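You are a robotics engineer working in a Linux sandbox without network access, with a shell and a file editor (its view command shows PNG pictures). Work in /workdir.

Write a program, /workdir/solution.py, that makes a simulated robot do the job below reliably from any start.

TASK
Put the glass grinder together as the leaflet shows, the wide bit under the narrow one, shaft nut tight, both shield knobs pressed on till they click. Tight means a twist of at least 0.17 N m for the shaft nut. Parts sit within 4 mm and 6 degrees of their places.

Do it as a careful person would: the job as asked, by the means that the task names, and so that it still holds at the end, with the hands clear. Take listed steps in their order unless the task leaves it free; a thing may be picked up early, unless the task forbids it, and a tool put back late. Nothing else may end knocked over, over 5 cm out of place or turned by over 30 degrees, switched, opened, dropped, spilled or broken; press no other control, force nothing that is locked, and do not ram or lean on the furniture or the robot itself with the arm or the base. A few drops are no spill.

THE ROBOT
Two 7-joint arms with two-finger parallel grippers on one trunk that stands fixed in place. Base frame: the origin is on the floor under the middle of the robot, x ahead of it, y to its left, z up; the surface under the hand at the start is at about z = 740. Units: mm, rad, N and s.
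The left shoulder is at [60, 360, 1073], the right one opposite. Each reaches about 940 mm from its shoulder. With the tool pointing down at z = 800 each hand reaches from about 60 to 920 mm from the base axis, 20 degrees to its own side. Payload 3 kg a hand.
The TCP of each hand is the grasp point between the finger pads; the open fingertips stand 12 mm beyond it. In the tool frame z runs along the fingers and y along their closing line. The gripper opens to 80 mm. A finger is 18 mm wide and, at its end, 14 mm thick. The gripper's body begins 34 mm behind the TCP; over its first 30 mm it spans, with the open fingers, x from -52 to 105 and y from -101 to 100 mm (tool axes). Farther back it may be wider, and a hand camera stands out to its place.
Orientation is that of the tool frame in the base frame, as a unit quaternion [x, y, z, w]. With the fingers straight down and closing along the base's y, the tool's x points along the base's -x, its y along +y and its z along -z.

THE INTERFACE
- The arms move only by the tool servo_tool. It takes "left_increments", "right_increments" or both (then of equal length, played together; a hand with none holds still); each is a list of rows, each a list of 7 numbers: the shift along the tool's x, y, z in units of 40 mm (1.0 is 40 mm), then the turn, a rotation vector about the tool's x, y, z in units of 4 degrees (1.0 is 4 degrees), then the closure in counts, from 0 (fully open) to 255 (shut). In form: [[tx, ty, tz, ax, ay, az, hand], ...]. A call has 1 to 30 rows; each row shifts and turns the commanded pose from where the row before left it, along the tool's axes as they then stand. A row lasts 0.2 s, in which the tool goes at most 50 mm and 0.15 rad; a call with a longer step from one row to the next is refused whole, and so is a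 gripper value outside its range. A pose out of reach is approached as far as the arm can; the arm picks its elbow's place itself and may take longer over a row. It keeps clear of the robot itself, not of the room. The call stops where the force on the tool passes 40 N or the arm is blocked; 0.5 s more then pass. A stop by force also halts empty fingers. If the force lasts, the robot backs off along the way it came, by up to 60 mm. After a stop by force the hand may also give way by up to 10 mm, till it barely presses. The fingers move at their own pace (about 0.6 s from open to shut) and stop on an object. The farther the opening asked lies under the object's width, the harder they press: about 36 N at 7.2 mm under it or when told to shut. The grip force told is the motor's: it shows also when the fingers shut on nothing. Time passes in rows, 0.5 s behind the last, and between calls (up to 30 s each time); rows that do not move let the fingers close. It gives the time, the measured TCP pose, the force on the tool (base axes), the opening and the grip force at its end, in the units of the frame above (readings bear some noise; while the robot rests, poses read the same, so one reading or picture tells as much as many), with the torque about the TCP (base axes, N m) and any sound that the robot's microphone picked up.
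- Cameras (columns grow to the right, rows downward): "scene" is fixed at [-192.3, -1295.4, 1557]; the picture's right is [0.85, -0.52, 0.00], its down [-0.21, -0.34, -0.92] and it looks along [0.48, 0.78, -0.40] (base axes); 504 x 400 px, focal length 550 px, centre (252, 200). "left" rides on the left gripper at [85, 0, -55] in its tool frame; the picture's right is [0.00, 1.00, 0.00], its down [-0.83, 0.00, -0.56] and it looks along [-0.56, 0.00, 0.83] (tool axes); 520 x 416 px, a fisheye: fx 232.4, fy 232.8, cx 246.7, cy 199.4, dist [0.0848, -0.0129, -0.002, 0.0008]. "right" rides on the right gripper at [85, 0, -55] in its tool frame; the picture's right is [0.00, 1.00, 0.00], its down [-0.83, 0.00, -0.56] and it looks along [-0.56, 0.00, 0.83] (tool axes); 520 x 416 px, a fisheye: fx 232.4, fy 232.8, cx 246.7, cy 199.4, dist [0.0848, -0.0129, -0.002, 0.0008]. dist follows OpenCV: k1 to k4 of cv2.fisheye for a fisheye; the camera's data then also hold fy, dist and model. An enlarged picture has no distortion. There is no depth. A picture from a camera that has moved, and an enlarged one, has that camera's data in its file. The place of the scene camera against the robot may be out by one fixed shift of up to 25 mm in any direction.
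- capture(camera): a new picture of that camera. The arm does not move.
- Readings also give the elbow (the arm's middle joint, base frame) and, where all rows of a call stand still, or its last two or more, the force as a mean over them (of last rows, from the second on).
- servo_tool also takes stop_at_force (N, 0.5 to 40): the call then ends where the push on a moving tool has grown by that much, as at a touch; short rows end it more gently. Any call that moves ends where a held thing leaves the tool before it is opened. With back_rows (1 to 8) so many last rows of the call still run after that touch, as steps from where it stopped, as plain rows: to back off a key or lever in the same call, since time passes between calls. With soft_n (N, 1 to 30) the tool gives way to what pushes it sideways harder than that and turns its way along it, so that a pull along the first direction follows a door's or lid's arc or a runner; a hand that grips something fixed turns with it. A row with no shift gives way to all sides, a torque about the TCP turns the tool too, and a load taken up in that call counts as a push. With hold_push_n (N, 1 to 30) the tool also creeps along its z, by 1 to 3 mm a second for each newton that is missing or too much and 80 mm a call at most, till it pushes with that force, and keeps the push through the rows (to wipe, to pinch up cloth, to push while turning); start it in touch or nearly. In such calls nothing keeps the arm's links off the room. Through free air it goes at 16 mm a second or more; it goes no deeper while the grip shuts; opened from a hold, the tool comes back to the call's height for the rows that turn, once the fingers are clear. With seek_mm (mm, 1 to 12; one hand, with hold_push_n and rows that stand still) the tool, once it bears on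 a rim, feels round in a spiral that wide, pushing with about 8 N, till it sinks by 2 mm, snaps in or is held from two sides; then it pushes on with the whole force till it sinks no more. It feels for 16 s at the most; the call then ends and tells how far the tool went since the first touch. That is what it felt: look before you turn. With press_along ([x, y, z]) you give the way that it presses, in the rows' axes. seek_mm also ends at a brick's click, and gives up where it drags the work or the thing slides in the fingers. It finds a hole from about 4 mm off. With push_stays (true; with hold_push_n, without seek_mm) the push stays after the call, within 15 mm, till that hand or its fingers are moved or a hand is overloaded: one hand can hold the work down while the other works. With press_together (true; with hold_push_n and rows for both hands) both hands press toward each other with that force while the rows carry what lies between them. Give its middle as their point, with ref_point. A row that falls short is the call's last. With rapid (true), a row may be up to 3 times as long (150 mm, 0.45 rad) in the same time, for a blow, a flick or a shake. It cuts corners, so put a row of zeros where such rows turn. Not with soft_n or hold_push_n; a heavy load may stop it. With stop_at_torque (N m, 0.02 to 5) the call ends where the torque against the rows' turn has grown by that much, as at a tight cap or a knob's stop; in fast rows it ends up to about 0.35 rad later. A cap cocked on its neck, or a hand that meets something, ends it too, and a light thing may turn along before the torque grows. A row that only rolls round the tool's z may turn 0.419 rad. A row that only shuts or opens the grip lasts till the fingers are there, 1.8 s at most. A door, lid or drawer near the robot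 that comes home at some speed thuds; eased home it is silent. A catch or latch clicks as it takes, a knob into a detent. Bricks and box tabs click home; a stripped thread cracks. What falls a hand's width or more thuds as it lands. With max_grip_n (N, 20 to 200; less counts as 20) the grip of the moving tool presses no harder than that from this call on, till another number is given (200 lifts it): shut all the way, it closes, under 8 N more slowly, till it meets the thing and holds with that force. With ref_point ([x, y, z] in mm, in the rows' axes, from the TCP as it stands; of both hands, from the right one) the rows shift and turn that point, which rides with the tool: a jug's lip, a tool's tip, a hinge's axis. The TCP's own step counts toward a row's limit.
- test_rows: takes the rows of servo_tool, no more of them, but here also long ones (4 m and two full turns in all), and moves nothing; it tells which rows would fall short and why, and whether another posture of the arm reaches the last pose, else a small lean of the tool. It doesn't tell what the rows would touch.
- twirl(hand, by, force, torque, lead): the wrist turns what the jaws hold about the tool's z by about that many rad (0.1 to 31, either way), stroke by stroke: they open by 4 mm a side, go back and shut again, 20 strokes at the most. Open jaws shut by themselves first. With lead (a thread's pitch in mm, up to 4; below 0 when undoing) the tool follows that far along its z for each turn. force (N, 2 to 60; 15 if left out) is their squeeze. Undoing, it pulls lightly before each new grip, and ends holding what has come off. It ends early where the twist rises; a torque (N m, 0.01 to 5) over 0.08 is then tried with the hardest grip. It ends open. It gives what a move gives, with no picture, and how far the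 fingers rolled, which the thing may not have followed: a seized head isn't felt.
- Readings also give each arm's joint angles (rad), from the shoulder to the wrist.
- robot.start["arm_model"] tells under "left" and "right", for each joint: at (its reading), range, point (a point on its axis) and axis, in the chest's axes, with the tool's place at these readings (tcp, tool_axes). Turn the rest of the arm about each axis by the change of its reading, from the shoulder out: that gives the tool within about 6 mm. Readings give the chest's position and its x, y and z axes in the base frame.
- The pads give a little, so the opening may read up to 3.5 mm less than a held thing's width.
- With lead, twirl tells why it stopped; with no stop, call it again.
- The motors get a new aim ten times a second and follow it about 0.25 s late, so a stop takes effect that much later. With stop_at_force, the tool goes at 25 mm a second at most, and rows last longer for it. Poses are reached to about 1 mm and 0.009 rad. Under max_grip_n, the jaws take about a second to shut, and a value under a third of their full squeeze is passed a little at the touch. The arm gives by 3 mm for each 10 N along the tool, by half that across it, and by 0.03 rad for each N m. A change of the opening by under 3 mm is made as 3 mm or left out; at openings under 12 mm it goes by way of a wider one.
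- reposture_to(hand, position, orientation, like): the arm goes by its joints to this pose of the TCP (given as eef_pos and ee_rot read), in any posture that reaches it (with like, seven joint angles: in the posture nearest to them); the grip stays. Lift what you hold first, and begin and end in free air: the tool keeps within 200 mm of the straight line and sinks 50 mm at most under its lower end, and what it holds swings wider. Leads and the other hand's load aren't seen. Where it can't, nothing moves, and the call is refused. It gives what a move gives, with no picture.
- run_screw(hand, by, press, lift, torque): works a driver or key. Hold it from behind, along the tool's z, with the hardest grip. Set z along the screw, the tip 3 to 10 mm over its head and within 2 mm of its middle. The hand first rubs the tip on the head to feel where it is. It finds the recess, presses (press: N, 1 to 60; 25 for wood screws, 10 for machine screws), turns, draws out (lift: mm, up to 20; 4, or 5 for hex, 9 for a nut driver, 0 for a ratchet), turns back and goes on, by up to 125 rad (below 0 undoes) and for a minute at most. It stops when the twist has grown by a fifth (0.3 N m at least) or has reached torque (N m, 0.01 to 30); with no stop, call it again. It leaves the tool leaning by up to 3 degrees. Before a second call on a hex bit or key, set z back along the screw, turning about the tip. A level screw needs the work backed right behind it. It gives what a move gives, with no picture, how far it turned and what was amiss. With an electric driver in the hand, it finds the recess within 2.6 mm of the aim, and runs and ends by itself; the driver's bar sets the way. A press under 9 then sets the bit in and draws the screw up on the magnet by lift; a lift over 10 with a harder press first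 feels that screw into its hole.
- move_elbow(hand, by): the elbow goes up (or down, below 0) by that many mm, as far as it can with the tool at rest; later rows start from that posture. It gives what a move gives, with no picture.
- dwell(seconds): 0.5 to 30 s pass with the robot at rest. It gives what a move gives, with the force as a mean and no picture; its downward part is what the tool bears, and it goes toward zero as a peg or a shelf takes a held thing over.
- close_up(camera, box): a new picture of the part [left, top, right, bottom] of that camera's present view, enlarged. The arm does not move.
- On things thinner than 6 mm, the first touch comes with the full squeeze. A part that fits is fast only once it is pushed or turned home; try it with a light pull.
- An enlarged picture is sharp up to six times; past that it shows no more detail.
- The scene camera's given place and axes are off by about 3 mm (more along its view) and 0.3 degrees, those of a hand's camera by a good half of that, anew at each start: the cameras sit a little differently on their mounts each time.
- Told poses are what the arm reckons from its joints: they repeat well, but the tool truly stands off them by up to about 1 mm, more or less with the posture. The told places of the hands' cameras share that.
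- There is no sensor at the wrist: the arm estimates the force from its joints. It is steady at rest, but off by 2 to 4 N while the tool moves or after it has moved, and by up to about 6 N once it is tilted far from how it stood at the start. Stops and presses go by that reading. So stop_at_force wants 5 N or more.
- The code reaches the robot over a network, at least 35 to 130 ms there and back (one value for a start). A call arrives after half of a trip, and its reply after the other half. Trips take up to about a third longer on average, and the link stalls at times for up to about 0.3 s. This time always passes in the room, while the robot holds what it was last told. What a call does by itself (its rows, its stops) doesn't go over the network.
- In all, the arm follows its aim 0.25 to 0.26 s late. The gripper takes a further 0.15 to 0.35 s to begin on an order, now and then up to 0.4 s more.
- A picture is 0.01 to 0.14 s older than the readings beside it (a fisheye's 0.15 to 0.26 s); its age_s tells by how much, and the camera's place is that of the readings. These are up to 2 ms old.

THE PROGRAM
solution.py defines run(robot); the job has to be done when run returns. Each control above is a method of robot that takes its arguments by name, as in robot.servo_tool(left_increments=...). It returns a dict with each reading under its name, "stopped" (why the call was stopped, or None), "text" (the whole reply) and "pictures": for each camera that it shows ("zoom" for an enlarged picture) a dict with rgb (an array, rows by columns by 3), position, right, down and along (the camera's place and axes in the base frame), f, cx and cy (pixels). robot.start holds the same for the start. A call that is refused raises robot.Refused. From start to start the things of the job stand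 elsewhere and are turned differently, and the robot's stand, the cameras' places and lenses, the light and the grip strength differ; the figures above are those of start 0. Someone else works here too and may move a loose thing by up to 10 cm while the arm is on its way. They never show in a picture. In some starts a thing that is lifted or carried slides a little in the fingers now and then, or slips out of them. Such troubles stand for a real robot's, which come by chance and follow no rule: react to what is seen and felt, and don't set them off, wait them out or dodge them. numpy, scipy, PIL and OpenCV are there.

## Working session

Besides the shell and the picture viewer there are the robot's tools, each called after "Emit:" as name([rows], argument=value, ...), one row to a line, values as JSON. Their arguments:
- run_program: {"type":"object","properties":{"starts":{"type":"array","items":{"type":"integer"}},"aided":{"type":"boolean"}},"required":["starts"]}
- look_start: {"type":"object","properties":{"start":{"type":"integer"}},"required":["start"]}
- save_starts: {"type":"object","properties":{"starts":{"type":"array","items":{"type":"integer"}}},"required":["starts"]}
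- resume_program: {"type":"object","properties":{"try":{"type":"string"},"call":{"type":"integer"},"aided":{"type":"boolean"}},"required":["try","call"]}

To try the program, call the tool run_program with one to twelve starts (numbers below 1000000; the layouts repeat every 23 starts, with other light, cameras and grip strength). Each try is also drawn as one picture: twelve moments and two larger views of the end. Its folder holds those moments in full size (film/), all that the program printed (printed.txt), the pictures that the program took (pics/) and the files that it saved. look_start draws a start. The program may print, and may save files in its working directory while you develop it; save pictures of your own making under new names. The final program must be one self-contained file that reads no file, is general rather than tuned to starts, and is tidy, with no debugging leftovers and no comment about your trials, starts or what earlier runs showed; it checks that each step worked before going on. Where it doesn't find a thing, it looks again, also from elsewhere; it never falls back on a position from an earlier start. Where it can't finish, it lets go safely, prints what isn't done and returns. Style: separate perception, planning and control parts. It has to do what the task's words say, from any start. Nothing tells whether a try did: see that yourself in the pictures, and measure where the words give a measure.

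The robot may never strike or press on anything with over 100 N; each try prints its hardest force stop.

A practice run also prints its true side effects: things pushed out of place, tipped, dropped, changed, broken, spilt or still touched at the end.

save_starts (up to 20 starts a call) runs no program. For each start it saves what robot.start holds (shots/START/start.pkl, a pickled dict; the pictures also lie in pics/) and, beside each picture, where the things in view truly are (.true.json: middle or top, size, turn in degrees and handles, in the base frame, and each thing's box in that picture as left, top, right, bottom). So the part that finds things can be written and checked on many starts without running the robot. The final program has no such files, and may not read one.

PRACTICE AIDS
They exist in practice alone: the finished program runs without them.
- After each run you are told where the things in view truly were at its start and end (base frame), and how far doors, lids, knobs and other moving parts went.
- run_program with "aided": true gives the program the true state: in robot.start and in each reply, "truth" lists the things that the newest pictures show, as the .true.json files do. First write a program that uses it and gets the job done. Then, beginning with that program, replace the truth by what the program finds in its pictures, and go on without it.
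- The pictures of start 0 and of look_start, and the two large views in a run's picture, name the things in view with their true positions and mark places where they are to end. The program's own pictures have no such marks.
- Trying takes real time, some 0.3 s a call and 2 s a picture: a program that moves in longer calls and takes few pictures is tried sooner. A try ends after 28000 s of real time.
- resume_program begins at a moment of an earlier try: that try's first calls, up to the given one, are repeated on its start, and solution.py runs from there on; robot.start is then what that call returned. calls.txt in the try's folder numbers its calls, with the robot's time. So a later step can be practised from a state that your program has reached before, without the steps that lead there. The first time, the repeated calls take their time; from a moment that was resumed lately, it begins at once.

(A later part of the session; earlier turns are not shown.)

```bash
cd /workdir; cat src/job.py
```

```text
from handle import *

# ======================================================================
# CONTROL: the job, step by step
# ======================================================================

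TRIES = 14
LIGHT_PUSH = 15.0
TWIST = 0.25
PITCH = 1.25
ROUGHLY, CLOSELY = belief((1, 1, 0.5), (0.05, 0.05, 0.06)), belief((0.5, 0.5, 0.4), (0.04, 0.04, 0.04))


class Job(Handler):
    """Puts the grinder together. placed holds the parts that are in or on their seats, secured the steps felt to hold."""

    def __init__(self, robot):
        super().__init__(robot)
        self.steps, self.placed, self.secured = leaflet_steps(), {}, set()
        self.slid, self.reserved, self.vetted, self.sought, self.doubted = [], [], set(), set(), set()
        self.is_housing_sure, self.misfits = True, 0

    @property
    def housing(self):
        return self.scene.of_kind(HOUSING)[0]

    @property
    def assembly(self):
        return [self.housing, *self.placed.values()]

    def seat_of(self, step):
        """Where a step's part belongs, going by the housing and by the parts that take it."""
        home = self.housing.pose
        mates = [(mate, place) for mate, place in step.mates if mate in self.placed]
        if not mates:
            return home @ step.seat
        planned = np.array([(*place, step.seat[2, 3] + step.entry) for _, place in mates])
        actual = np.array([carry(inverse(home) @ self.placed[mate].pose @ inverse(mate.seat), point)
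                           for (mate, _), point in zip(mates, planned)])
        swing = heading(actual[-1] - actual[0]) - heading(planned[-1] - planned[0])
        return home @ shift(*actual.mean(0)[:2]) @ turn(Z, swing) @ shift(*-planned.mean(0)[:2]) @ step.seat

    def above(self, step, height):
        return moved(self.seat_of(step), Z * height)

    def offset(self, step, pose):
        """How far a pose of a step's part is beside its seat, and above it."""
        way = carry(pose, step.kind.shape.centre) - carry(self.seat_of(step), step.kind.shape.centre)
        return length(way[:2]), way[2]

    def misfit(self, message):
        """A mishap that casts doubt on where the housing stands."""
        self.is_housing_sure = False
        self.misfits += 1
        return Mishap(message)

    def refit_mates(self, step, views):
        """Measures how the parts that take a step's part stand within the play of their own seats."""
        for mate in {mate for mate, _ in step.mates if mate in self.placed}:
            thing, lean = self.placed[mate], 1.0 if mate.kind is POST else 0.05
            trust = belief((0.4, 0.4, 0.1), (lean, lean, 0.3), pivot=-thing.kind.shape.centre)
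            pose, score = refit(thing.kind, thing.pose, views, self.scene.bodies(thing), trust)
            thing.pose = pose if score > DOUBTFUL else thing.pose

    def route_for(self, step, thing, bodies=None):
        """The route of a thing to a step's seat, or to a free spot if there is no step."""
        bodies = bodies or self.obstacles(thing)
        spot = find_free_spot(self.arms, Space(bodies + self.reserved))
        return plan_route(self.arms, thing, step, step and self.above(step, step.short), Space(bodies), spot, self.shunned)

    def slidable(self):
        """The groups of things that can be slid aside: the assembly, and each holder with what stands on it."""
        groups = [self.assembly]
        for holder in self.scene.of_kind(BOARD) + self.scene.of_kind(RACK):
            groups.append([holder] + [thing for thing in self.scene.things if holder.carries(thing)])
        return groups

    def loose(self, kind):
        return [thing for thing in self.scene.of_kind(kind) if thing not in self.placed.values()]

    def held(self):
        return next((arm.load for arm in self.arms if arm.load), None)

    def advance(self, thing, route):
        """Does the next leg of a route."""
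        if route.drag:
            self.drag(thing, route.pick, route.drag)
        elif route.pick.arm.load is None:
            self.fetch(thing, route.pick)
        elif route.rest:
            self.vetted.add(self.set_down(route.pick.arm, route.rest))
        else:
            self.hand_over(route.give, route.take)

    def set_aside(self, thing):
        """Moves a small thing, held or not, to a free place."""
        while thing in self.scene.things:
            route = self.route_for(None, thing)
            if route is None:
                raise Mishap(f"no hand can move the {thing.kind.name}")
            self.advance(thing, route)

    def make_room(self, thing):
        """Slides a large neighbour away from a thing that no hand can get at."""
        stuck = [kind for kind, home in self.slid if length(home - self.scene.of_kind(kind)[0].centre) < 5]
        plan = plan_room(self.arms, thing, [group for group in self.slidable() if stuck.count(group[0].kind) < 2], self.scene)
        if plan is None:
            self.forget(thing, may_stand=True)
            raise Mishap(f"no hand can get at the {thing.kind.name}")
        group, way, in_the_way = plan
        self.reserved += displaced(group, 0) + displaced(group, way)
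        for other in in_the_way:
            self.set_aside(other)
        self.slid.append((group[0].kind, group[0].centre))
        self.slide(group, way)

    def bring_out(self, thing):
        """Gets a hemmed-in thing within the hands' reach."""
        if not self.held() and self.route_for(None, thing) is None:
            self.make_room(thing)
        if thing.kind.can_be_set_down:
            self.set_aside(thing)
        for arm in self.arms:
            if arm.load:
                self.put_down(arm)

    def slide_back(self):
        """Undoes the last slide that made room."""
        kind, home = self.slid[-1]
        for group in self.slidable() * 2:
            if group[0].kind is kind and length(home - group[0].centre) > 8:
                self.slide(group, (home - group[0].centre) * (1, 1, 0))
        self.slid.pop()
        self.reserved = self.reserved if self.slid else []

    def first_stranded(self):
        """The first small part that no hand could bring to its seat when its turn comes, or None."""
        seats = {}
        for step in self.steps:
            for thing in [thing for thing in self.loose(step.kind) if thing not in seats and step not in self.placed][:1]:
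                if thing.kind.can_be_set_down and thing not in self.vetted:
                    bodies = [(other.kind.shape, seats.get(other, other.pose)) for other in self.scene.things if other is not thing]
                    if self.route_for(step, thing, self.scene.fixtures + bodies) is None:
                        return thing
                    self.vetted.add(thing)
                seats[thing] = self.seat_of(step)
        return None

    def seek(self, kind):
        """Looks for a missing thing, unless that has just been in vain."""
        if kind not in self.sought:
            self.sought.add(kind)
            self.look_for(kind)
            self.sought.remove(kind)

    def clear_the_way(self):
        """Finds what is missing, and brings out what the growing assembly would shut in."""
        for kind in LOOSE_KINDS:
            if len(self.scene.of_kind(kind)) < LOOSE_KINDS.count(kind):
                self.seek(kind)
        while thing := self.held() or self.first_stranded():
            self.bring_out(thing)
        while self.slid:
            self.slide_back()
        return True

    def take_up(self, step):
        """Gets a step's part into a hand that can seat it; returns the stance in which it can."""
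        for _ in range(12):
            things = [self.held()] if self.held() else self.loose(step.kind) or [self.look_for(step.kind)]
            routes = [(route, thing) for thing in things if thing.kind is step.kind and (route := self.route_for(step, thing))]
            route, thing = min(routes, key=lambda pair: pair[0].cost, default=(None, things[0]))
            if route is None:
                self.bring_out(thing)
            elif route.place and route.pick.arm.load:
                return route.place
            else:
                self.advance(thing, route)
        raise Mishap(f"the {step.name} does not come to lie as needed")

    def line_up(self, stance, step):
        """Brings a hand's load right over its seat, going by sight."""
        arm, shape, space = stance.arm, step.kind.shape, Space(self.obstacles())

        def load_and_seat():
            return np.vstack([carry(pose, shape.corners) for pose in (self.above(step, step.entry - 10), arm.load.pose)])

        def measure(views=None):
            if self.check_hold(arm, views):
                raise Mishap(f"the {step.name} has slid in the fingers")

        arm.hold = inverse(stance.tool) @ self.above(step, step.short)
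        height = next(height for height in itertools.count(step.entry + 30, 10)
                      if space.room(shape, self.above(step, height), 10) >= 10)
        self.go(arm, withdrawn(arm, arm.bearing(self.seat_of(step)), Z * height))
        wide = arm.views(carry(self.housing.pose, HOUSING.shape.corners))
        score = refit_group(self.scene, self.assembly, wide, levelled(self.housing.pose, TABLE), ROUGHLY)
        if score < UNLIKELY and step not in self.doubted:
            self.doubted.add(step)
            raise self.misfit("the housing is not where it was")
        measure()
        if step.kind.is_slim and (views := self.side_views(arm, load_and_seat())):
            measure(align(self.scene, self.assembly, views))
        arm.slide(withdrawn(arm, arm.bearing(self.seat_of(step)), Z * height))
        if arm.feel(arm.bearing(self.above(step, step.entry + 5)), TOUCH, 5.0):
            raise self.misfit(f"the {step.name} met something on its way down")
        close = arm.views(load_and_seat())
        measure(close)
        refit_group(self.scene, self.assembly, wide + close, levelled(self.housing.pose, TABLE), CLOSELY)
        self.refit_mates(step, wide + close)
        arm.aim(arm.bearing(self.above(step, step.entry + 2.5)))

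    def insert(self, arm, step, short):
        """Lets the load down till it is short mm above its seat; where it catches, feels for the way and pushes."""
        if step.push > LIGHT_PUSH:
            arm.set_opening(0)
        clicks, near = self.link.clicks, 5 if step.clicks else 3
        left = self.lower(arm, self.above(step, short))
        for _ in range(5):
            if left < near:
                break
            arm.press(step.push, [arm.pose] * 2, seek_mm=3)
            before, left = left, self.offset(step, arm.load.pose)[1] - short
            if before - left < 1.5:
                break
        if left < near and (self.link.clicks == clicks if step.clicks else left > 1.2):
            arm.press(step.push, [arm.pose] * 10)
        if step.clicks and self.link.clicks > clicks:
            self.secured.add(step)

    def screw_down(self, arm, step):
        """Starts the load on its thread and turns it till it is tight."""
        thing = arm.load
        if self.offset(step, thing.pose)[1] > step.entry and self.lower(arm, self.above(step, step.entry - 4)) > 5:
            arm.press(step.push, [arm.pose] * 2, seek_mm=3)
        arm.load = None
        self.placed[step] = thing
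        for _ in range(5):
            stopped = arm.act("twirl", hand=arm.name, by=31, force=15, torque=TWIST, lead=PITCH)["stopped"]
            if "rose to the torque" in str(stopped):
                self.secured.add(step)
                break
        thing.pose = self.seat_of(step)

    def drive(self, arm, step, short):
        """Puts the load, which is lined up, into its seat and lets it go."""
        thing = arm.load
        if step.screwed:
            self.screw_down(arm, step)
        else:
            self.insert(arm, step, short)
            if self.offset(step, thing.pose)[1] > step.entry - max(2.5, step.entry / 5):
                raise self.misfit(f"the {step.name} does not go into its seat")
        self.placed[step] = thing
        self.let_go(arm)
        self.inspect(step, arm.views(carry(thing.pose, thing.kind.shape.corners)))

    def drive_on(self, step):
        """Takes a new hold of a part that stands proud of its seat, and drives it on."""
        thing = self.placed[step]
        stance = plan_regrip(self.arms, step, self.seat_of(step), Space(self.obstacles(thing)))
        if stance is None:
            raise Mishap(f"no hand can get at the {step.name}")
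        height = self.offset(step, thing.pose)[1]
        thing.pose = self.above(step, height)
        stance.tool = moved(stance.tool, Z * height)
        hold = inverse(stance.tool) @ thing.pose
        self.take_hold(thing, stance)
        stance.arm.hold = hold
        del self.placed[step]
        self.drive(stance.arm, step, 0.0)

    def is_at_seat(self, step, thing, views, least):
        """Do pictures show a step's part at its seat? If so they set its pose, and whether it counts as placed."""
        align(self.scene, [part for part in self.assembly if part is not thing], views)
        seat, blockers = self.seat_of(step), self.scene.bodies(thing)
        pose, score = find_seated(step, seat, views, blockers)
        if score < least:
            return False
        self.placed[step], thing.pose = thing, rolled_right(step.kind, pose, views, blockers)
        (beside, height), slant = self.offset(step, pose), step.kind.gap(thing.pose, seat)[1]
        is_cocked = height >= 2.5 and math.radians(slant - step.kind.wobble) * step.kind.shape.radius > 3
        if beside > 3.2 or slant > 12 or is_cocked:
            del self.placed[step]
        elif height < 2.5:
            thing.pose = moved(pose, -Z * height) if step.kind.wobble > 1 else seat
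        return True

    def seat_views(self, step, count, views, *left_out):
        """Pictures of a seat and of the way into it, from so many other sides than some earlier ones."""
        centre = carry(self.above(step, step.entry / 3), step.kind.shape.centre)
        eyes = [view.eye for view in views] + edge_on(self.seat_of(step), centre) * step.kind.is_slim
        return self.look_at(centre, 12 + step.entry / 2 + step.kind.shape.radius, count, *left_out, earlier=eyes)

    def inspect(self, step, views):
        """Measures how a placed part sits in its seat; it is lost if it is not there at all."""
        thing = self.placed[step]
        for count in (1, 2):
            with contextlib.suppress(Mishap):
                views = views[-2:] + self.seat_views(step, count, views, thing)
            if self.is_at_seat(step, thing, views, LIKELY if count == 1 else DOUBTFUL):
                return
        self.forget(thing, may_stand=True)
        raise Mishap(f"the {step.name} is not in its seat")

    def look_in_seat(self, step):
        """Looks whether a part that went missing over its seat has come to rest in it."""
        thing = Thing(step.kind, self.seat_of(step))
        is_near = length((self.lost[step.kind] - thing.centre)[:2]) < 15
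        if is_near and self.is_at_seat(step, thing, self.seat_views(step, 2, []), LIKELY):
            self.recall(thing)

    def is_done(self, step):
        return (step in self.placed and self.offset(step, self.placed[step].pose)[1] < 1
                and (step in self.secured or not (step.screwed or step.clicks)))

    def forget(self, thing, may_stand=False):
        super().forget(thing, may_stand)
        self.placed = {step: part for step, part in self.placed.items() if part in self.scene.things}
        self.secured &= set(self.placed)

    def recover(self):
        """Draws the hands up from whatever they have met."""
        for arm in self.arms:
            if arm.pose[2, 3] < 1020:
                with contextlib.suppress(Mishap):
                    arm.servo(straight(arm.pose, withdrawn(arm, arm.pose, Z * 40), 5.0), stop_at_force=30)

    def attempt(self, step):
        """Works on a step; tells whether it is done."""
        if not self.is_housing_sure:
            self.is_housing_sure = True
            self.measure_housing(self.assembly)
        if self.misfits >= 3 and self.held() and self.held().kind.can_be_set_down:
            self.misfits = 0
            self.set_aside(self.held())
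        if step.kind in self.lost and step not in self.placed:
            self.look_in_seat(step)
        for kind in list(self.lost):
            self.seek(kind)
        if self.is_done(step):
            while self.slid:
                self.slide_back()
            return True
        if step in self.placed:
            self.drive_on(step)
        else:
            stance = self.take_up(step)
            self.line_up(stance, step)
            self.drive(stance.arm, step, step.short)
        return False

    def persist(self, name, work):
        """Does some work till it tells that it is done, over again after mishaps; tells whether it got done."""
        self.shunned, self.sought, self.misfits = [], set(), 0
        for _ in range(TRIES):
            try:
                if work():
                    return True
            except Exception as mishap:
                print(f"{name}: {mishap}")
                self.recover()
        return False

    def do(self, step):
        return self.persist(step.name, lambda: self.attempt(step)) or self.is_done(step)

    def put_down(self, arm):
        """Leaves a hand's load on a free part of the table."""
        thing, spot = arm.load, find_free_spot(self.arms, Space(self.obstacles()))
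        tool = moved(arm.pose, spot - thing.centre)
        corners = np.vstack([carry(tool @ arm.hold, thing.kind.shape.corners), carry(tool, hand_shape(80).corners)])
        tool = moved(tool, Z * (TABLE - corners[:, 2].min()))
        self.go(arm, moved(tool, Z * 40))
        arm.feel(moved(tool, -Z * 3), TOUCH, 3.0)
        self.let_go(arm)
        self.forget(thing, may_stand=True)

    def leave(self):
        """Empties the hands and draws them clear."""
        for arm in self.arms:
            if arm.load:
                self.put_down(arm)
        for arm in self.arms:
            self.park(arm)
        return True

    def assemble(self):
        """Does the steps in their order as far as it can; returns those that are not done."""
        if self.persist("survey", self.survey):
            self.persist("clearing the way", self.clear_the_way)
            for step in self.steps:
                if not self.do(step) and step not in self.placed:
                    break
        self.persist("leaving", self.leave)
        return [step for step in self.steps if not self.is_done(step)]


def run(robot):
    undone = Job(robot).assemble()
    print("Not done: " + ", ".join(step.name for step in undone) if undone else "The grinder is put together.")
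```

```bash
cd /workdir; cat src/survey.py
```

```text
from vision import *

# ======================================================================
# PERCEPTION: what stands where on the table
# ======================================================================

SURE, LIKELY, DOUBTFUL, UNLIKELY = 0.6, 0.42, 0.3, 0.25
MAP_CORNER, MAP_CELL, MAP_SIZE = np.array([200.0, -700.0]), 2.0, (520, 880)


def map_cells(x, y):
    """Where in the height map some places are."""
    row, column = (np.floor((values - low) / MAP_CELL).astype(np.int32) for values, low in zip((x, y), MAP_CORNER))
    return row * MAP_SIZE[1] + column


@functools.lru_cache(60)
def relief(shape, *numbers):
    """The window of the height map that a body covers, and its heights there; the numbers are its pose."""
    pose = np.reshape(numbers, (4, 4))
    middle, half = shape.extent(pose)[:, :2]
    window = tuple(map(slice, *(np.clip((middle + side * half - MAP_CORNER) // MAP_CELL + (side > 0), 0, MAP_SIZE).astype(int)
                                for side in SIDES)))
    cells = (np.moveaxis(np.mgrid[window], 0, -1) + 0.5) * MAP_CELL + MAP_CORNER
    return window, np.array([shape.tops(pose, np.pad(row, ((0, 0), (0, 1)))) for row in cells], np.float32).reshape(cells.shape[:2])


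def height_map(bodies):
    heights = np.zeros(MAP_SIZE, np.float32)
    for shape, pose in bodies:
        window, tops = relief(shape, *pose.ravel())
        heights[window] = np.maximum(heights[window], tops)
    return heights


class Scene:
    """The things found so far, the fixed obstacles, and the part of the table top that things may stand on."""

    def __init__(self):
        self.things, self.fixtures = [], []
        self.low, self.high = np.array([240.0, -560.0]), np.array([1200.0, 1000.0])

    def add(self, kind, pose):
        self.things.append(Thing(kind, pose))
        return self.things[-1]

    def of_kind(self, kind):
        return [thing for thing in self.things if thing.kind is kind]

    def bodies(self, *left_out):
        return [thing.body for thing in self.things if thing not in left_out]

    def floors(self, points, *left_out):
        """The height of the top on which something would lie at each point."""
        heights = np.full(len(points), TABLE)
        for thing in self.things:
            if thing.kind.bears and thing not in left_out:
                low, high = thing.kind.shape.boxes[0]
                x, y = (points[:, :2] - thing.pose[:2, 3]).dot(thing.pose[:2, :2]).T
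                over = (x > low[0]) & (x < high[0]) & (y > low[1]) & (y < high[1])
                heights[over] = np.maximum(heights[over], carry(thing.pose, (0, 0, high[2]))[2])
        return heights

    def cells(self, step):
        ticks = [np.arange(low, high, step) for low, high in zip(self.low, self.high)]
        return np.stack([*np.meshgrid(*ticks, indexing="ij"), np.full([len(t) for t in ticks], TABLE)], -1)

    def pieces(self, floors):
        """The corners of the convex pieces of all things, but for the bases of some that serve as floors."""
        return [carry(thing.pose, thing.kind.shape.pieces[thing in floors:]) for thing in self.things]


def best_of(findings):
    """Of some poses, each with its agreement, the one that agrees best."""
    return max(findings, key=lambda found: found[1])


def votes(points, colour, views, pieces):
    """For each of a sheet of points: the share of the pictures with a free sight of it that show the colour there."""
    coloured, seen = np.zeros((2, *points.shape[:2]), np.float32)
    points = points.astype(np.float32)
    for view in views:
        free = view.uncovered(pieces)
        x, y, depth = cv2.split(cv2.transform(points, inverse(view.pose)[:3]))
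        zoom = np.float32(view.focal) / np.maximum(depth, 1)
        columns, rows = x * zoom + np.float32(view.middle[0]), y * zoom + np.float32(view.middle[1])
        coloured += cv2.remap(view.mask(colour) * free, columns, rows, cv2.INTER_LINEAR)
        seen += cv2.remap(free, columns, rows, cv2.INTER_LINEAR)
    return coloured / (seen + 0.5)


def find_walls(scene, views):
    """Bounds the table by where its colour ends, and stands walls at its far and left edges."""
    cells = scene.cells(8.0)
    top = votes(cells, "table", views, []) > 0.4
    for axis in (0, 1):
        ticks = np.moveaxis(cells[..., axis], axis, 0)[:, 0][top.sum(1 - axis) >= 12]
        scene.high[axis] = ticks.max()
    stand_walls(scene)


def stand_walls(scene):
    far, left = scene.high
    for xs, ys, zs in (((far, far + 200), (-1500, left + 200), (0, 2500)), ((-500, far), (left, left + 200), (0, 2500)),
                       ((240, far), (-1500, left), (TABLE - 200, TABLE))):
        scene.fixtures.append((Shape(400).box(xs, ys, zs, weight=0), SAME))


def find_leaflet(scene, views):
    """The pose of the leaflet, which stands facing the robot, and how well the pictures agree."""
    found = [(None, 0.0)]
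    for spot in likely_spots(scene, LEAFLET, views, 130, ())[:3]:
        near = [view for view in views if view.shows(view.project(spot + ring(12) * 170)).any()]
        poses = [LEAFLET.resting(turn(Z, yaw) @ LEAFLET.lies[0], *spot[:2], TABLE + 4.5) for yaw in range(-12, 13, 2)]
        found.append(search(LEAFLET, poses, patch(130, 6, X, Y), near, [], 6, belief((15, 15, 2), (0.1, 0.5, 5)), 4))
    return best_of(found)


def leaflet_stand(leaflet):
    """A body that fills the room under the leaflet."""
    stand = Shape(20)
    for height in range(50, 251, 50):
        stand.box((0.58 * height + 6, 200), (-170, 170), (0, height), weight=0)
    return stand, flat_pose(*leaflet.pose[:2, 3], TABLE, heading(leaflet.pose[:3, 1]) - 90)


def likely_spots(scene, kind, views, rise, floors):
    """Where the colour of a thing gathers in about its size, rise above the table or a floor; the likeliest first."""
    size = min(kind.shape.radius / 3, np.sort(np.ptp(kind.shape.bounds, axis=0))[1] / 2)
    step = min(10.0, max(3.5, size / 3))
    cells = scene.cells(step)
    others = [thing for thing in scene.things if thing not in floors]
    cells[..., 2] = scene.floors(cells.reshape(-1, 3), *others).reshape(cells.shape[:2]) + rise
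    shares = votes(cells, kind.colour, views, scene.pieces(floors))
    blobs = cv2.GaussianBlur(shares, (0, 0), size / step) - 0.7 * cv2.GaussianBlur(shares, (0, 0), 3 * size / step)
    reach = 2 * round(2 * size / step) + 1
    peaks = (blobs == cv2.dilate(blobs, np.ones((reach, reach)))) & (blobs > max(0.015, 0.15 * blobs.max()))
    return cells[peaks][np.argsort(-blobs[peaks])]


def best_views(views, spot, radius, blockers, count):
    """The pictures that show most of a ball, and largest."""
    probes = spot + ring(8) * radius * 0.7
    views = sorted((view for view in views if view.shows(view.project(spot))), key=lambda view: -view.scale(spot))[:8]
    merits = [view.unhidden(probes, view.in_the_way(blockers, spot, radius)).mean() ** 2 * view.scale(spot) for view in views]
    return [views[k] for k in np.argsort(merits)[::-1][:count] if merits[k] > 0.2 * max(merits)]


@functools.lru_cache(None)
def lying_turns(kind, step):
    """The ways in which a thing can rest on a level top, each at yaws so close that its rim moves by about two steps."""
    count = 4 * math.ceil(2 * math.pi * kind.shape.radius / (2 * step) / 4)
    yaws = [turn(Z, 360 * k / count) for k in range(count)]
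    return [(lie, yaws[:next((k for k in range(1, count) if kind.gap(yaws[k] @ lie, lie)[1] < 1.0), count)]) for lie in kind.lies]


def find_lying(scene, kind, spot, within, views, tilt=0.4):
    """The pose in which a thing best rests flat near a spot, and how well the pictures agree with it."""
    step = round(max(1.2 + kind.shape.radius / 35, within / 8), 1)
    floors = [TABLE]
    if kind.shape.radius < 80:
        floors = np.unique(scene.floors(spot + patch(within, within / 2, X, Y)).round())
    poses = [kind.resting(yaw @ lie, *spot[:2], floor) for lie, yaws in lying_turns(kind, step) for yaw in yaws for floor in floors]
    tilt = max(tilt, kind.wobble)
    return search(kind, poses, patch(within, step, X, Y), views, scene.bodies(), step, belief((15, 15, 1.2), (tilt, tilt, 20)), 3)


def soles(shape, lie, step):
    """A few points of a lying body's underside, from its middle; they are drawn in, so that it may graze its neighbours."""
    points = carry(lie, shape.skin - shape.centre)
    points[:, :2] -= np.clip(points[:, :2], -step, step)
    points = points[np.argsort(points[:, 2])]
    return points[np.unique(np.round(points[:, :2] / (2 * step)), axis=0, return_index=True)[1]]


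def resting_poses(scene, kind, spot, within, step):
    """The turns in which a thing can rest on what stands near a spot, flat or aslant; each with the offsets at which it does."""
    heights, offsets = np.maximum(height_map(scene.fixtures + scene.bodies()), TABLE), patch(within, step, X, Y)
    cells = map_cells(*(spot + offsets).T[:2])[:, None, None] - map_cells(*spot[:2])
    for lie, yaws in lying_turns(kind, step):
        points = soles(kind.shape, lie, step)
        swings = np.minimum(np.degrees(2 * step / (abs(points[:, :2]).max(0) + step)), 22.0)
        angles = np.array([pair for pair in itertools.product(*(swing * np.arange(-8, 9) for swing in swings)) if length(pair) < 46])
        tilts = np.array([turn(Y, pitch) @ turn(X, roll) for pitch, roll in angles])
        for yaw in yaws:
            x, y, z = np.moveaxis((yaw @ tilts)[:, :3, :3] @ points.T, 1, 0).astype(np.float32)
            rises = (heights.take(cells + map_cells(x + spot[0], y + spot[1]), mode="clip") - z).max(2)
            lowest = (rises + 0.05 * abs(angles).sum(1)).argmin(1)
            for k in np.unique(lowest):
                yield (shift(*spot) @ yaw @ tilts[k] @ lie @ shift(*-kind.shape.centre),
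                       offsets[lowest == k] + np.outer(rises[lowest == k, k] - spot[2], Z))


def find_fallen(scene, kind, spot, within, views):
    """Like find_lying, for a thing that may lie on others or lean on them."""
    step = round(1.6 + kind.shape.radius / 35 + within / 150, 1)
    spot = np.array([*spot[:2], scene.floors(spot[None])[0] + 10])
    found = list(resting_poses(scene, kind, spot, within, step))
    highest = max(150, min(own[:, 2].min() for _, own in found))
    poses, offsets = zip(*((pose, own[own[:, 2] <= highest]) for pose, own in found if own[:, 2].min() <= highest))
    return search(kind, poses, list(offsets), views, scene.bodies(), step, FREE, 8)


def find_tumbled(scene, kind, guess, views):
    """Like find_fallen, close to a first guess, whatever the thing may lean on."""
    step = round(2 + kind.shape.radius / 25, 1)
    swing = min(20.0, math.degrees(2 * step / kind.shape.radius))
    longest = np.argmax(np.ptp(kind.shape.bounds, axis=0))
    lies = sorted((yaw @ lie for lie, yaws in lying_turns(kind, 1.3 * step) for yaw in yaws),
                  key=lambda lie: -abs(lie[:3, longest] @ guess[:3, longest]))
    tilts = [SAME] + [turn(axis, swing * k) for k in (1, 2) for axis in ring(5 * k)]
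    centre = carry(guess, kind.shape.centre)
    poses = [shift(*centre) @ tilt @ lie @ shift(*-kind.shape.centre) for lie in lies[:16] for tilt in tilts]
    return search(kind, poses, patch(4 * step, step, X, Y, Z), views, scene.bodies(), step, FREE, 6)


def sunk(scene, kind, pose):
    """How deep a thing would be in the table or in another thing; less in light ones, which may have been pushed aside."""
    depths = [TABLE - carry(pose, kind.shape.corners)[:, 2].min()]
    for other in scene.things:
        depth = -clearance(kind.shape, pose, *other.body, 1.0)
        if length(carry(pose, kind.shape.centre) - other.centre) < 10 and kind.colour == other.kind.colour:
            depth = math.inf
        elif other.kind.can_be_set_down or other.kind is BOARD and kind is POST and pose[2, 2] > 0.99:
            depth = min(depth, 2.5)
        depths.append(depth - 2.5 * (other.kind in LOADS))
    return max(depths)


def plausible(scene, kind, pose, views):
    """A pose with its agreement, which is less if the thing would be sunk into something, or colourless and half hidden."""
    score = agreement(kind, pose, views, scene.bodies(), 0.35 if kind.coloured else 0.8)
    return pose, score * ramp(-sunk(scene, kind, pose), -3.5, 3.0)


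def find_alike(scene, kind, guess, views):
    """The best of the poses near a guess in which a thing fills about the same room, and how well the pictures agree."""
    size, step, turns = np.ptp(kind.shape.bounds, axis=0), 1.2 + kind.shape.radius / 80, []
    for rotation in Rotation.create_group("O").as_matrix():
        pose = guess @ kind.about_centre(frame(rotation, 0))
        if abs(abs(rotation) @ size - size).max() < 13 and all(kind.gap(pose, other)[1] > 1 for other in turns):
            turns.append(pose)
    swing = min(12.0, math.degrees(2 * step / kind.shape.radius))
    tilts = [kind.about_centre(turn(axis, swing)) for axis in (0 * X, X, Y, Z, -X, -Y, -Z)]
    found = (search(kind, [pose @ tilt for tilt in tilts], patch(5 * step, step, X, Y, Z), views, scene.bodies(), step, FREE, 2)
             for pose in turns)
    return best_of(plausible(scene, kind, pose, views) for pose, _ in found)


def pegs_shown(pose, view, blockers):
    """How much greyer or less orange a picture is where a pose has the fence's steel pegs than beside them."""
    pegs = np.array([(40 * a, 0, z) for a in SIDES for z in (1.5, 3, 4.5, 6)])
    probes = pegs[:, None, None] + np.add.outer((0, -10, 10), np.linspace(-2, 2, 9))[..., None] * X
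    steel = sample(view.mask("grey") - view.mask("orange"), view.project(carry(pose, probes))).max(2)
    free = view.unhidden(carry(pose, pegs), [*blockers, view.hand, (bar_shape(), pose)])
    return (steel[:, 0] - steel[:, 1:].mean(1))[free].sum() / max(free.sum(), 4)


def rolled_right(kind, pose, views, blockers):
    """A thing's pose as it is; but the fence's is rolled about its bar if pictures show the pegs on another side."""
    if kind is not FENCE:
        return pose
    rolls = [pose @ shift(0, 0, 16) @ turn(X, roll) @ shift(0, 0, -16) for roll in (0, 180, 90, 270)]
    fits = [refit(kind, roll, views, blockers, belief((2, 2, 2), (5, 5, 5))) for roll in rolls]
    shown = [max(pegs_shown(roll, view, blockers) for view in views) * (score > 0.6 * fits[0][1]) for roll, score in fits]
    return fits[np.argmax(shown)][0] if max(shown) > max(shown[0], 0) + 0.45 else pose


def find_resting(scene, kind, spot, within, views):
    """The pose in which a thing rests near a spot, flat if that fits as well; and how well the pictures agree."""
    flat = plausible(scene, kind, find_lying(scene, kind, spot, within, views)[0], views)
    if flat[1] > SURE:
        return flat
    found = [flat, plausible(scene, kind, find_fallen(scene, kind, spot, within + 0.25 * kind.shape.radius, views)[0], views)]
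    for guess, _ in found[::-1]:
        if best_of(found)[1] < SURE + 0.1:
            found.append(plausible(scene, kind, find_tumbled(scene, kind, guess, views)[0], views))
    best = best_of([*found, find_alike(scene, kind, best_of(found)[0], views)])
    return best if best[1] > flat[1] + 0.05 else flat


def refit(kind, pose, views, blockers, trust):
    """A pose fitted anew from close by, and how well the pictures agree with it."""
    pose = fit(kind.shape, pose, views, blockers, trust, (2.5, 2.0, 1.5, 1.0, 0.8, 0.7))
    return pose, agreement(kind, pose, views, blockers)


def leaning(kind, pose):
    """A standing thing at each lean that its slot allows, the least first."""
    return [pose @ turn(X, lean) for lean in sorted(range(-int(kind.wobble), int(kind.wobble) + 1), key=abs)]


def find_near(kind, pose, views, blockers, offsets):
    """The pose of a standing thing, or else a much better one at one of some offsets; and how well the pictures agree."""
    trust = belief((2, 2, 0.7), (kind.wobble, 0.4, 3) if kind.wobble > 1 else (0.4, 0.4, 3),
                   pose[:3, :3] if kind.wobble > 1 else np.eye(3), pose[:3, 3] - carry(pose, kind.shape.centre))
    kept = refit(kind, pose, views, blockers, trust)
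    other = search(kind, leaning(kind, pose), offsets, views, blockers, 1.2, trust, 3)
    return other if other[1] > kept[1] + 0.05 else kept


def find_level(kind, guess, reach, swing, views, blockers):
    """The pose of a thing that stands on the table within some mm and degrees of a guess, and how well the pictures agree."""
    step = max(1.5, reach / 22)
    guesses = [levelled(guess, TABLE) @ turn(Z, yaw) for yaw in sorted(np.arange(-swing, swing + 1, step / 1.5 + 0.5), key=abs)]
    return search(kind, guesses, patch(reach, step, X, Y), views, blockers, step, LEVEL, 3)


def fit_group(scene, members, views, start, trust):
    """The pose of a thing, fitted to pictures along with those of its riders that sit firmly."""
    base, *riders = firm = [thing for thing in members if thing.kind.wobble < 1]
    return fit(base.kind.shape, start, views, scene.bodies(*firm), trust, (3, 2.5, 2, 1.5, 1, 0.8, 0.7),
               [(thing.kind.shape, inverse(base.pose) @ thing.pose) for thing in riders])


def refit_group(scene, members, views, start, trust):
    """Moves a thing and its riders to where pictures show them; tells how well these agree."""
    change = fit_group(scene, members, views, start, trust) @ inverse(members[0].pose)
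    for thing in members:
        thing.pose = change @ thing.pose
    return max(agreement(thing.kind, thing.pose, views, scene.bodies(thing), 0.15)
               for thing in members if thing.kind.bears)


def align(scene, members, views):
    """Shifts pictures till they show a thing and its riders where these are thought to be, as the arms err by a little."""
    home = members[0].pose
    for view in views:
        seen = fit_group(scene, members, [view], home, belief((0.5, 0.5, 0.5), (0.005, 0.005, 0.005)))
        view.tool = moved(view.tool, (home - seen)[:3, 3])
    return views


def find_held(kind, hold, tool, squash, views, blockers):
    """The pose of a part between the pads, where it may have slid or swung; squash is the share left of its width.

    Pictures from the other hand tell nothing finer across the pads, and edge-on ones nothing along them.
    """
    kind = replace(kind, shape=kind.shape.squashed(hold[1, :3], squash)) if kind.is_soft else kind
    axes, pivot = tool[:3, :3], -tool[:3, :3] @ carry(hold, kind.shape.centre)
    is_own = gap(views[0].tool, tool)[0] < 10
    is_edge_on = is_own and kind.is_slim and abs(hold[1, 0]) < 0.5
    if is_edge_on or sum(Tracing(kind.shape, tool @ hold, view, blockers).share for view in views) < 0.25:
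        return refit(kind, tool @ hold, views, blockers, belief((0.02, 0.4, 0.02), (1.0, 0.01, 1.0), axes, pivot))[0]
    across, tilt = (0.4, 1.0) if is_own else (0.02, 0.01)
    kept = refit(kind, tool @ hold, views, blockers, belief((1.0, across, 0.6), (tilt, 1.5, tilt), axes, pivot))
    swing = min(8.0, math.degrees(3 / kind.shape.radius))
    guesses = [tool @ turn(Y, swing * k) @ hold for k in sorted(range(-6, 7), key=abs)]
    slid = search(kind, guesses, patch(10, 1.2, axes[:, 0], axes[:, 2]), views, blockers, 1.2,
                  belief((5, across, 5), (1.5 * tilt, 10, 1.5 * tilt), axes, pivot), 3)
    return (slid if slid[1] > kept[1] + 0.08 else kept)[0]


def find_seated(step, seat, views, blockers):
    """The pose of a part in its seat, on the way into it or cocked at its entry, and how well the pictures agree."""
    kind, in_slot = step.kind, step.kind.wobble > 1
    trust = belief((2 if in_slot else 1, 0.5, 0.5), (kind.wobble, 0.4, 0.4), seat[:3, :3], -seat[:3, :3] @ kind.shape.centre)
    along, heights = patch(10 * in_slot, 1.2, seat[:3, 0]), np.arange(3, step.entry + 2, 1.0)[:, None, None] * Z
    home = search(kind, leaning(kind, seat), along, views, blockers, 1.2, trust, 3)
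    trust = belief((1, 1, 0.7), (max(kind.wobble, 2), 2, 1), seat[:3, :3])
    proud = search(kind, leaning(kind, seat), (heights + along).reshape(-1, 3), views, blockers, 1.2, trust, 3)
    best = proud if proud[1] > home[1] + 0.08 else home
    if best[1] > SURE or not (kind.is_round and kind.can_be_set_down):
        return best
    entering = moved(seat, Z * (step.entry - 3))
    slants = [entering @ kind.about_centre(turn(axis, tilt)) for tilt in (15, 30, 45) for axis in ring(10)]
    cocked = search(kind, slants, patch(7, 1.2, X, Y, Z), views, blockers, 1.2, FREE, 4)
    return cocked if cocked[1] > best[1] + 0.1 else best


def find_candidates(scene, kind, views, rise, floors=(), near=None):
    """Poses in which wide pictures may show a thing, with their agreement; the likeliest first.

    A thing without a colour of its own is looked for tile by tile, outward from a point.
    """
    doubtful, tiles = [], scene.cells(120.0).reshape(-1, 3) + (40, 40, rise)
    spots = (likely_spots(scene, kind, views, rise, floors)[:8 if kind.shape.radius < 30 else 6] if kind.coloured
             else sorted(tiles, key=lambda tile: length(tile - (tiles.mean(0) if near is None else near)))[:3 * len(views)])
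    for spot in spots:
        close = best_views(views, spot, kind.shape.radius, scene.bodies(), 3)
        if close:
            found = (find_lying(scene, kind, spot, 6 + 0.4 * kind.shape.radius, close, 2.0) if kind.coloured
                     else find_alike(scene, kind, find_fallen(scene, kind, spot, 85, close)[0], close))
            depth = sunk(scene, kind, found[0])
            if found[1] > LIKELY and depth < 7:
                yield found
            elif depth < 7 + 0.1 * kind.shape.radius:
                doubtful.append(found)
    yield from sorted(doubtful, key=lambda found: -found[1])
```

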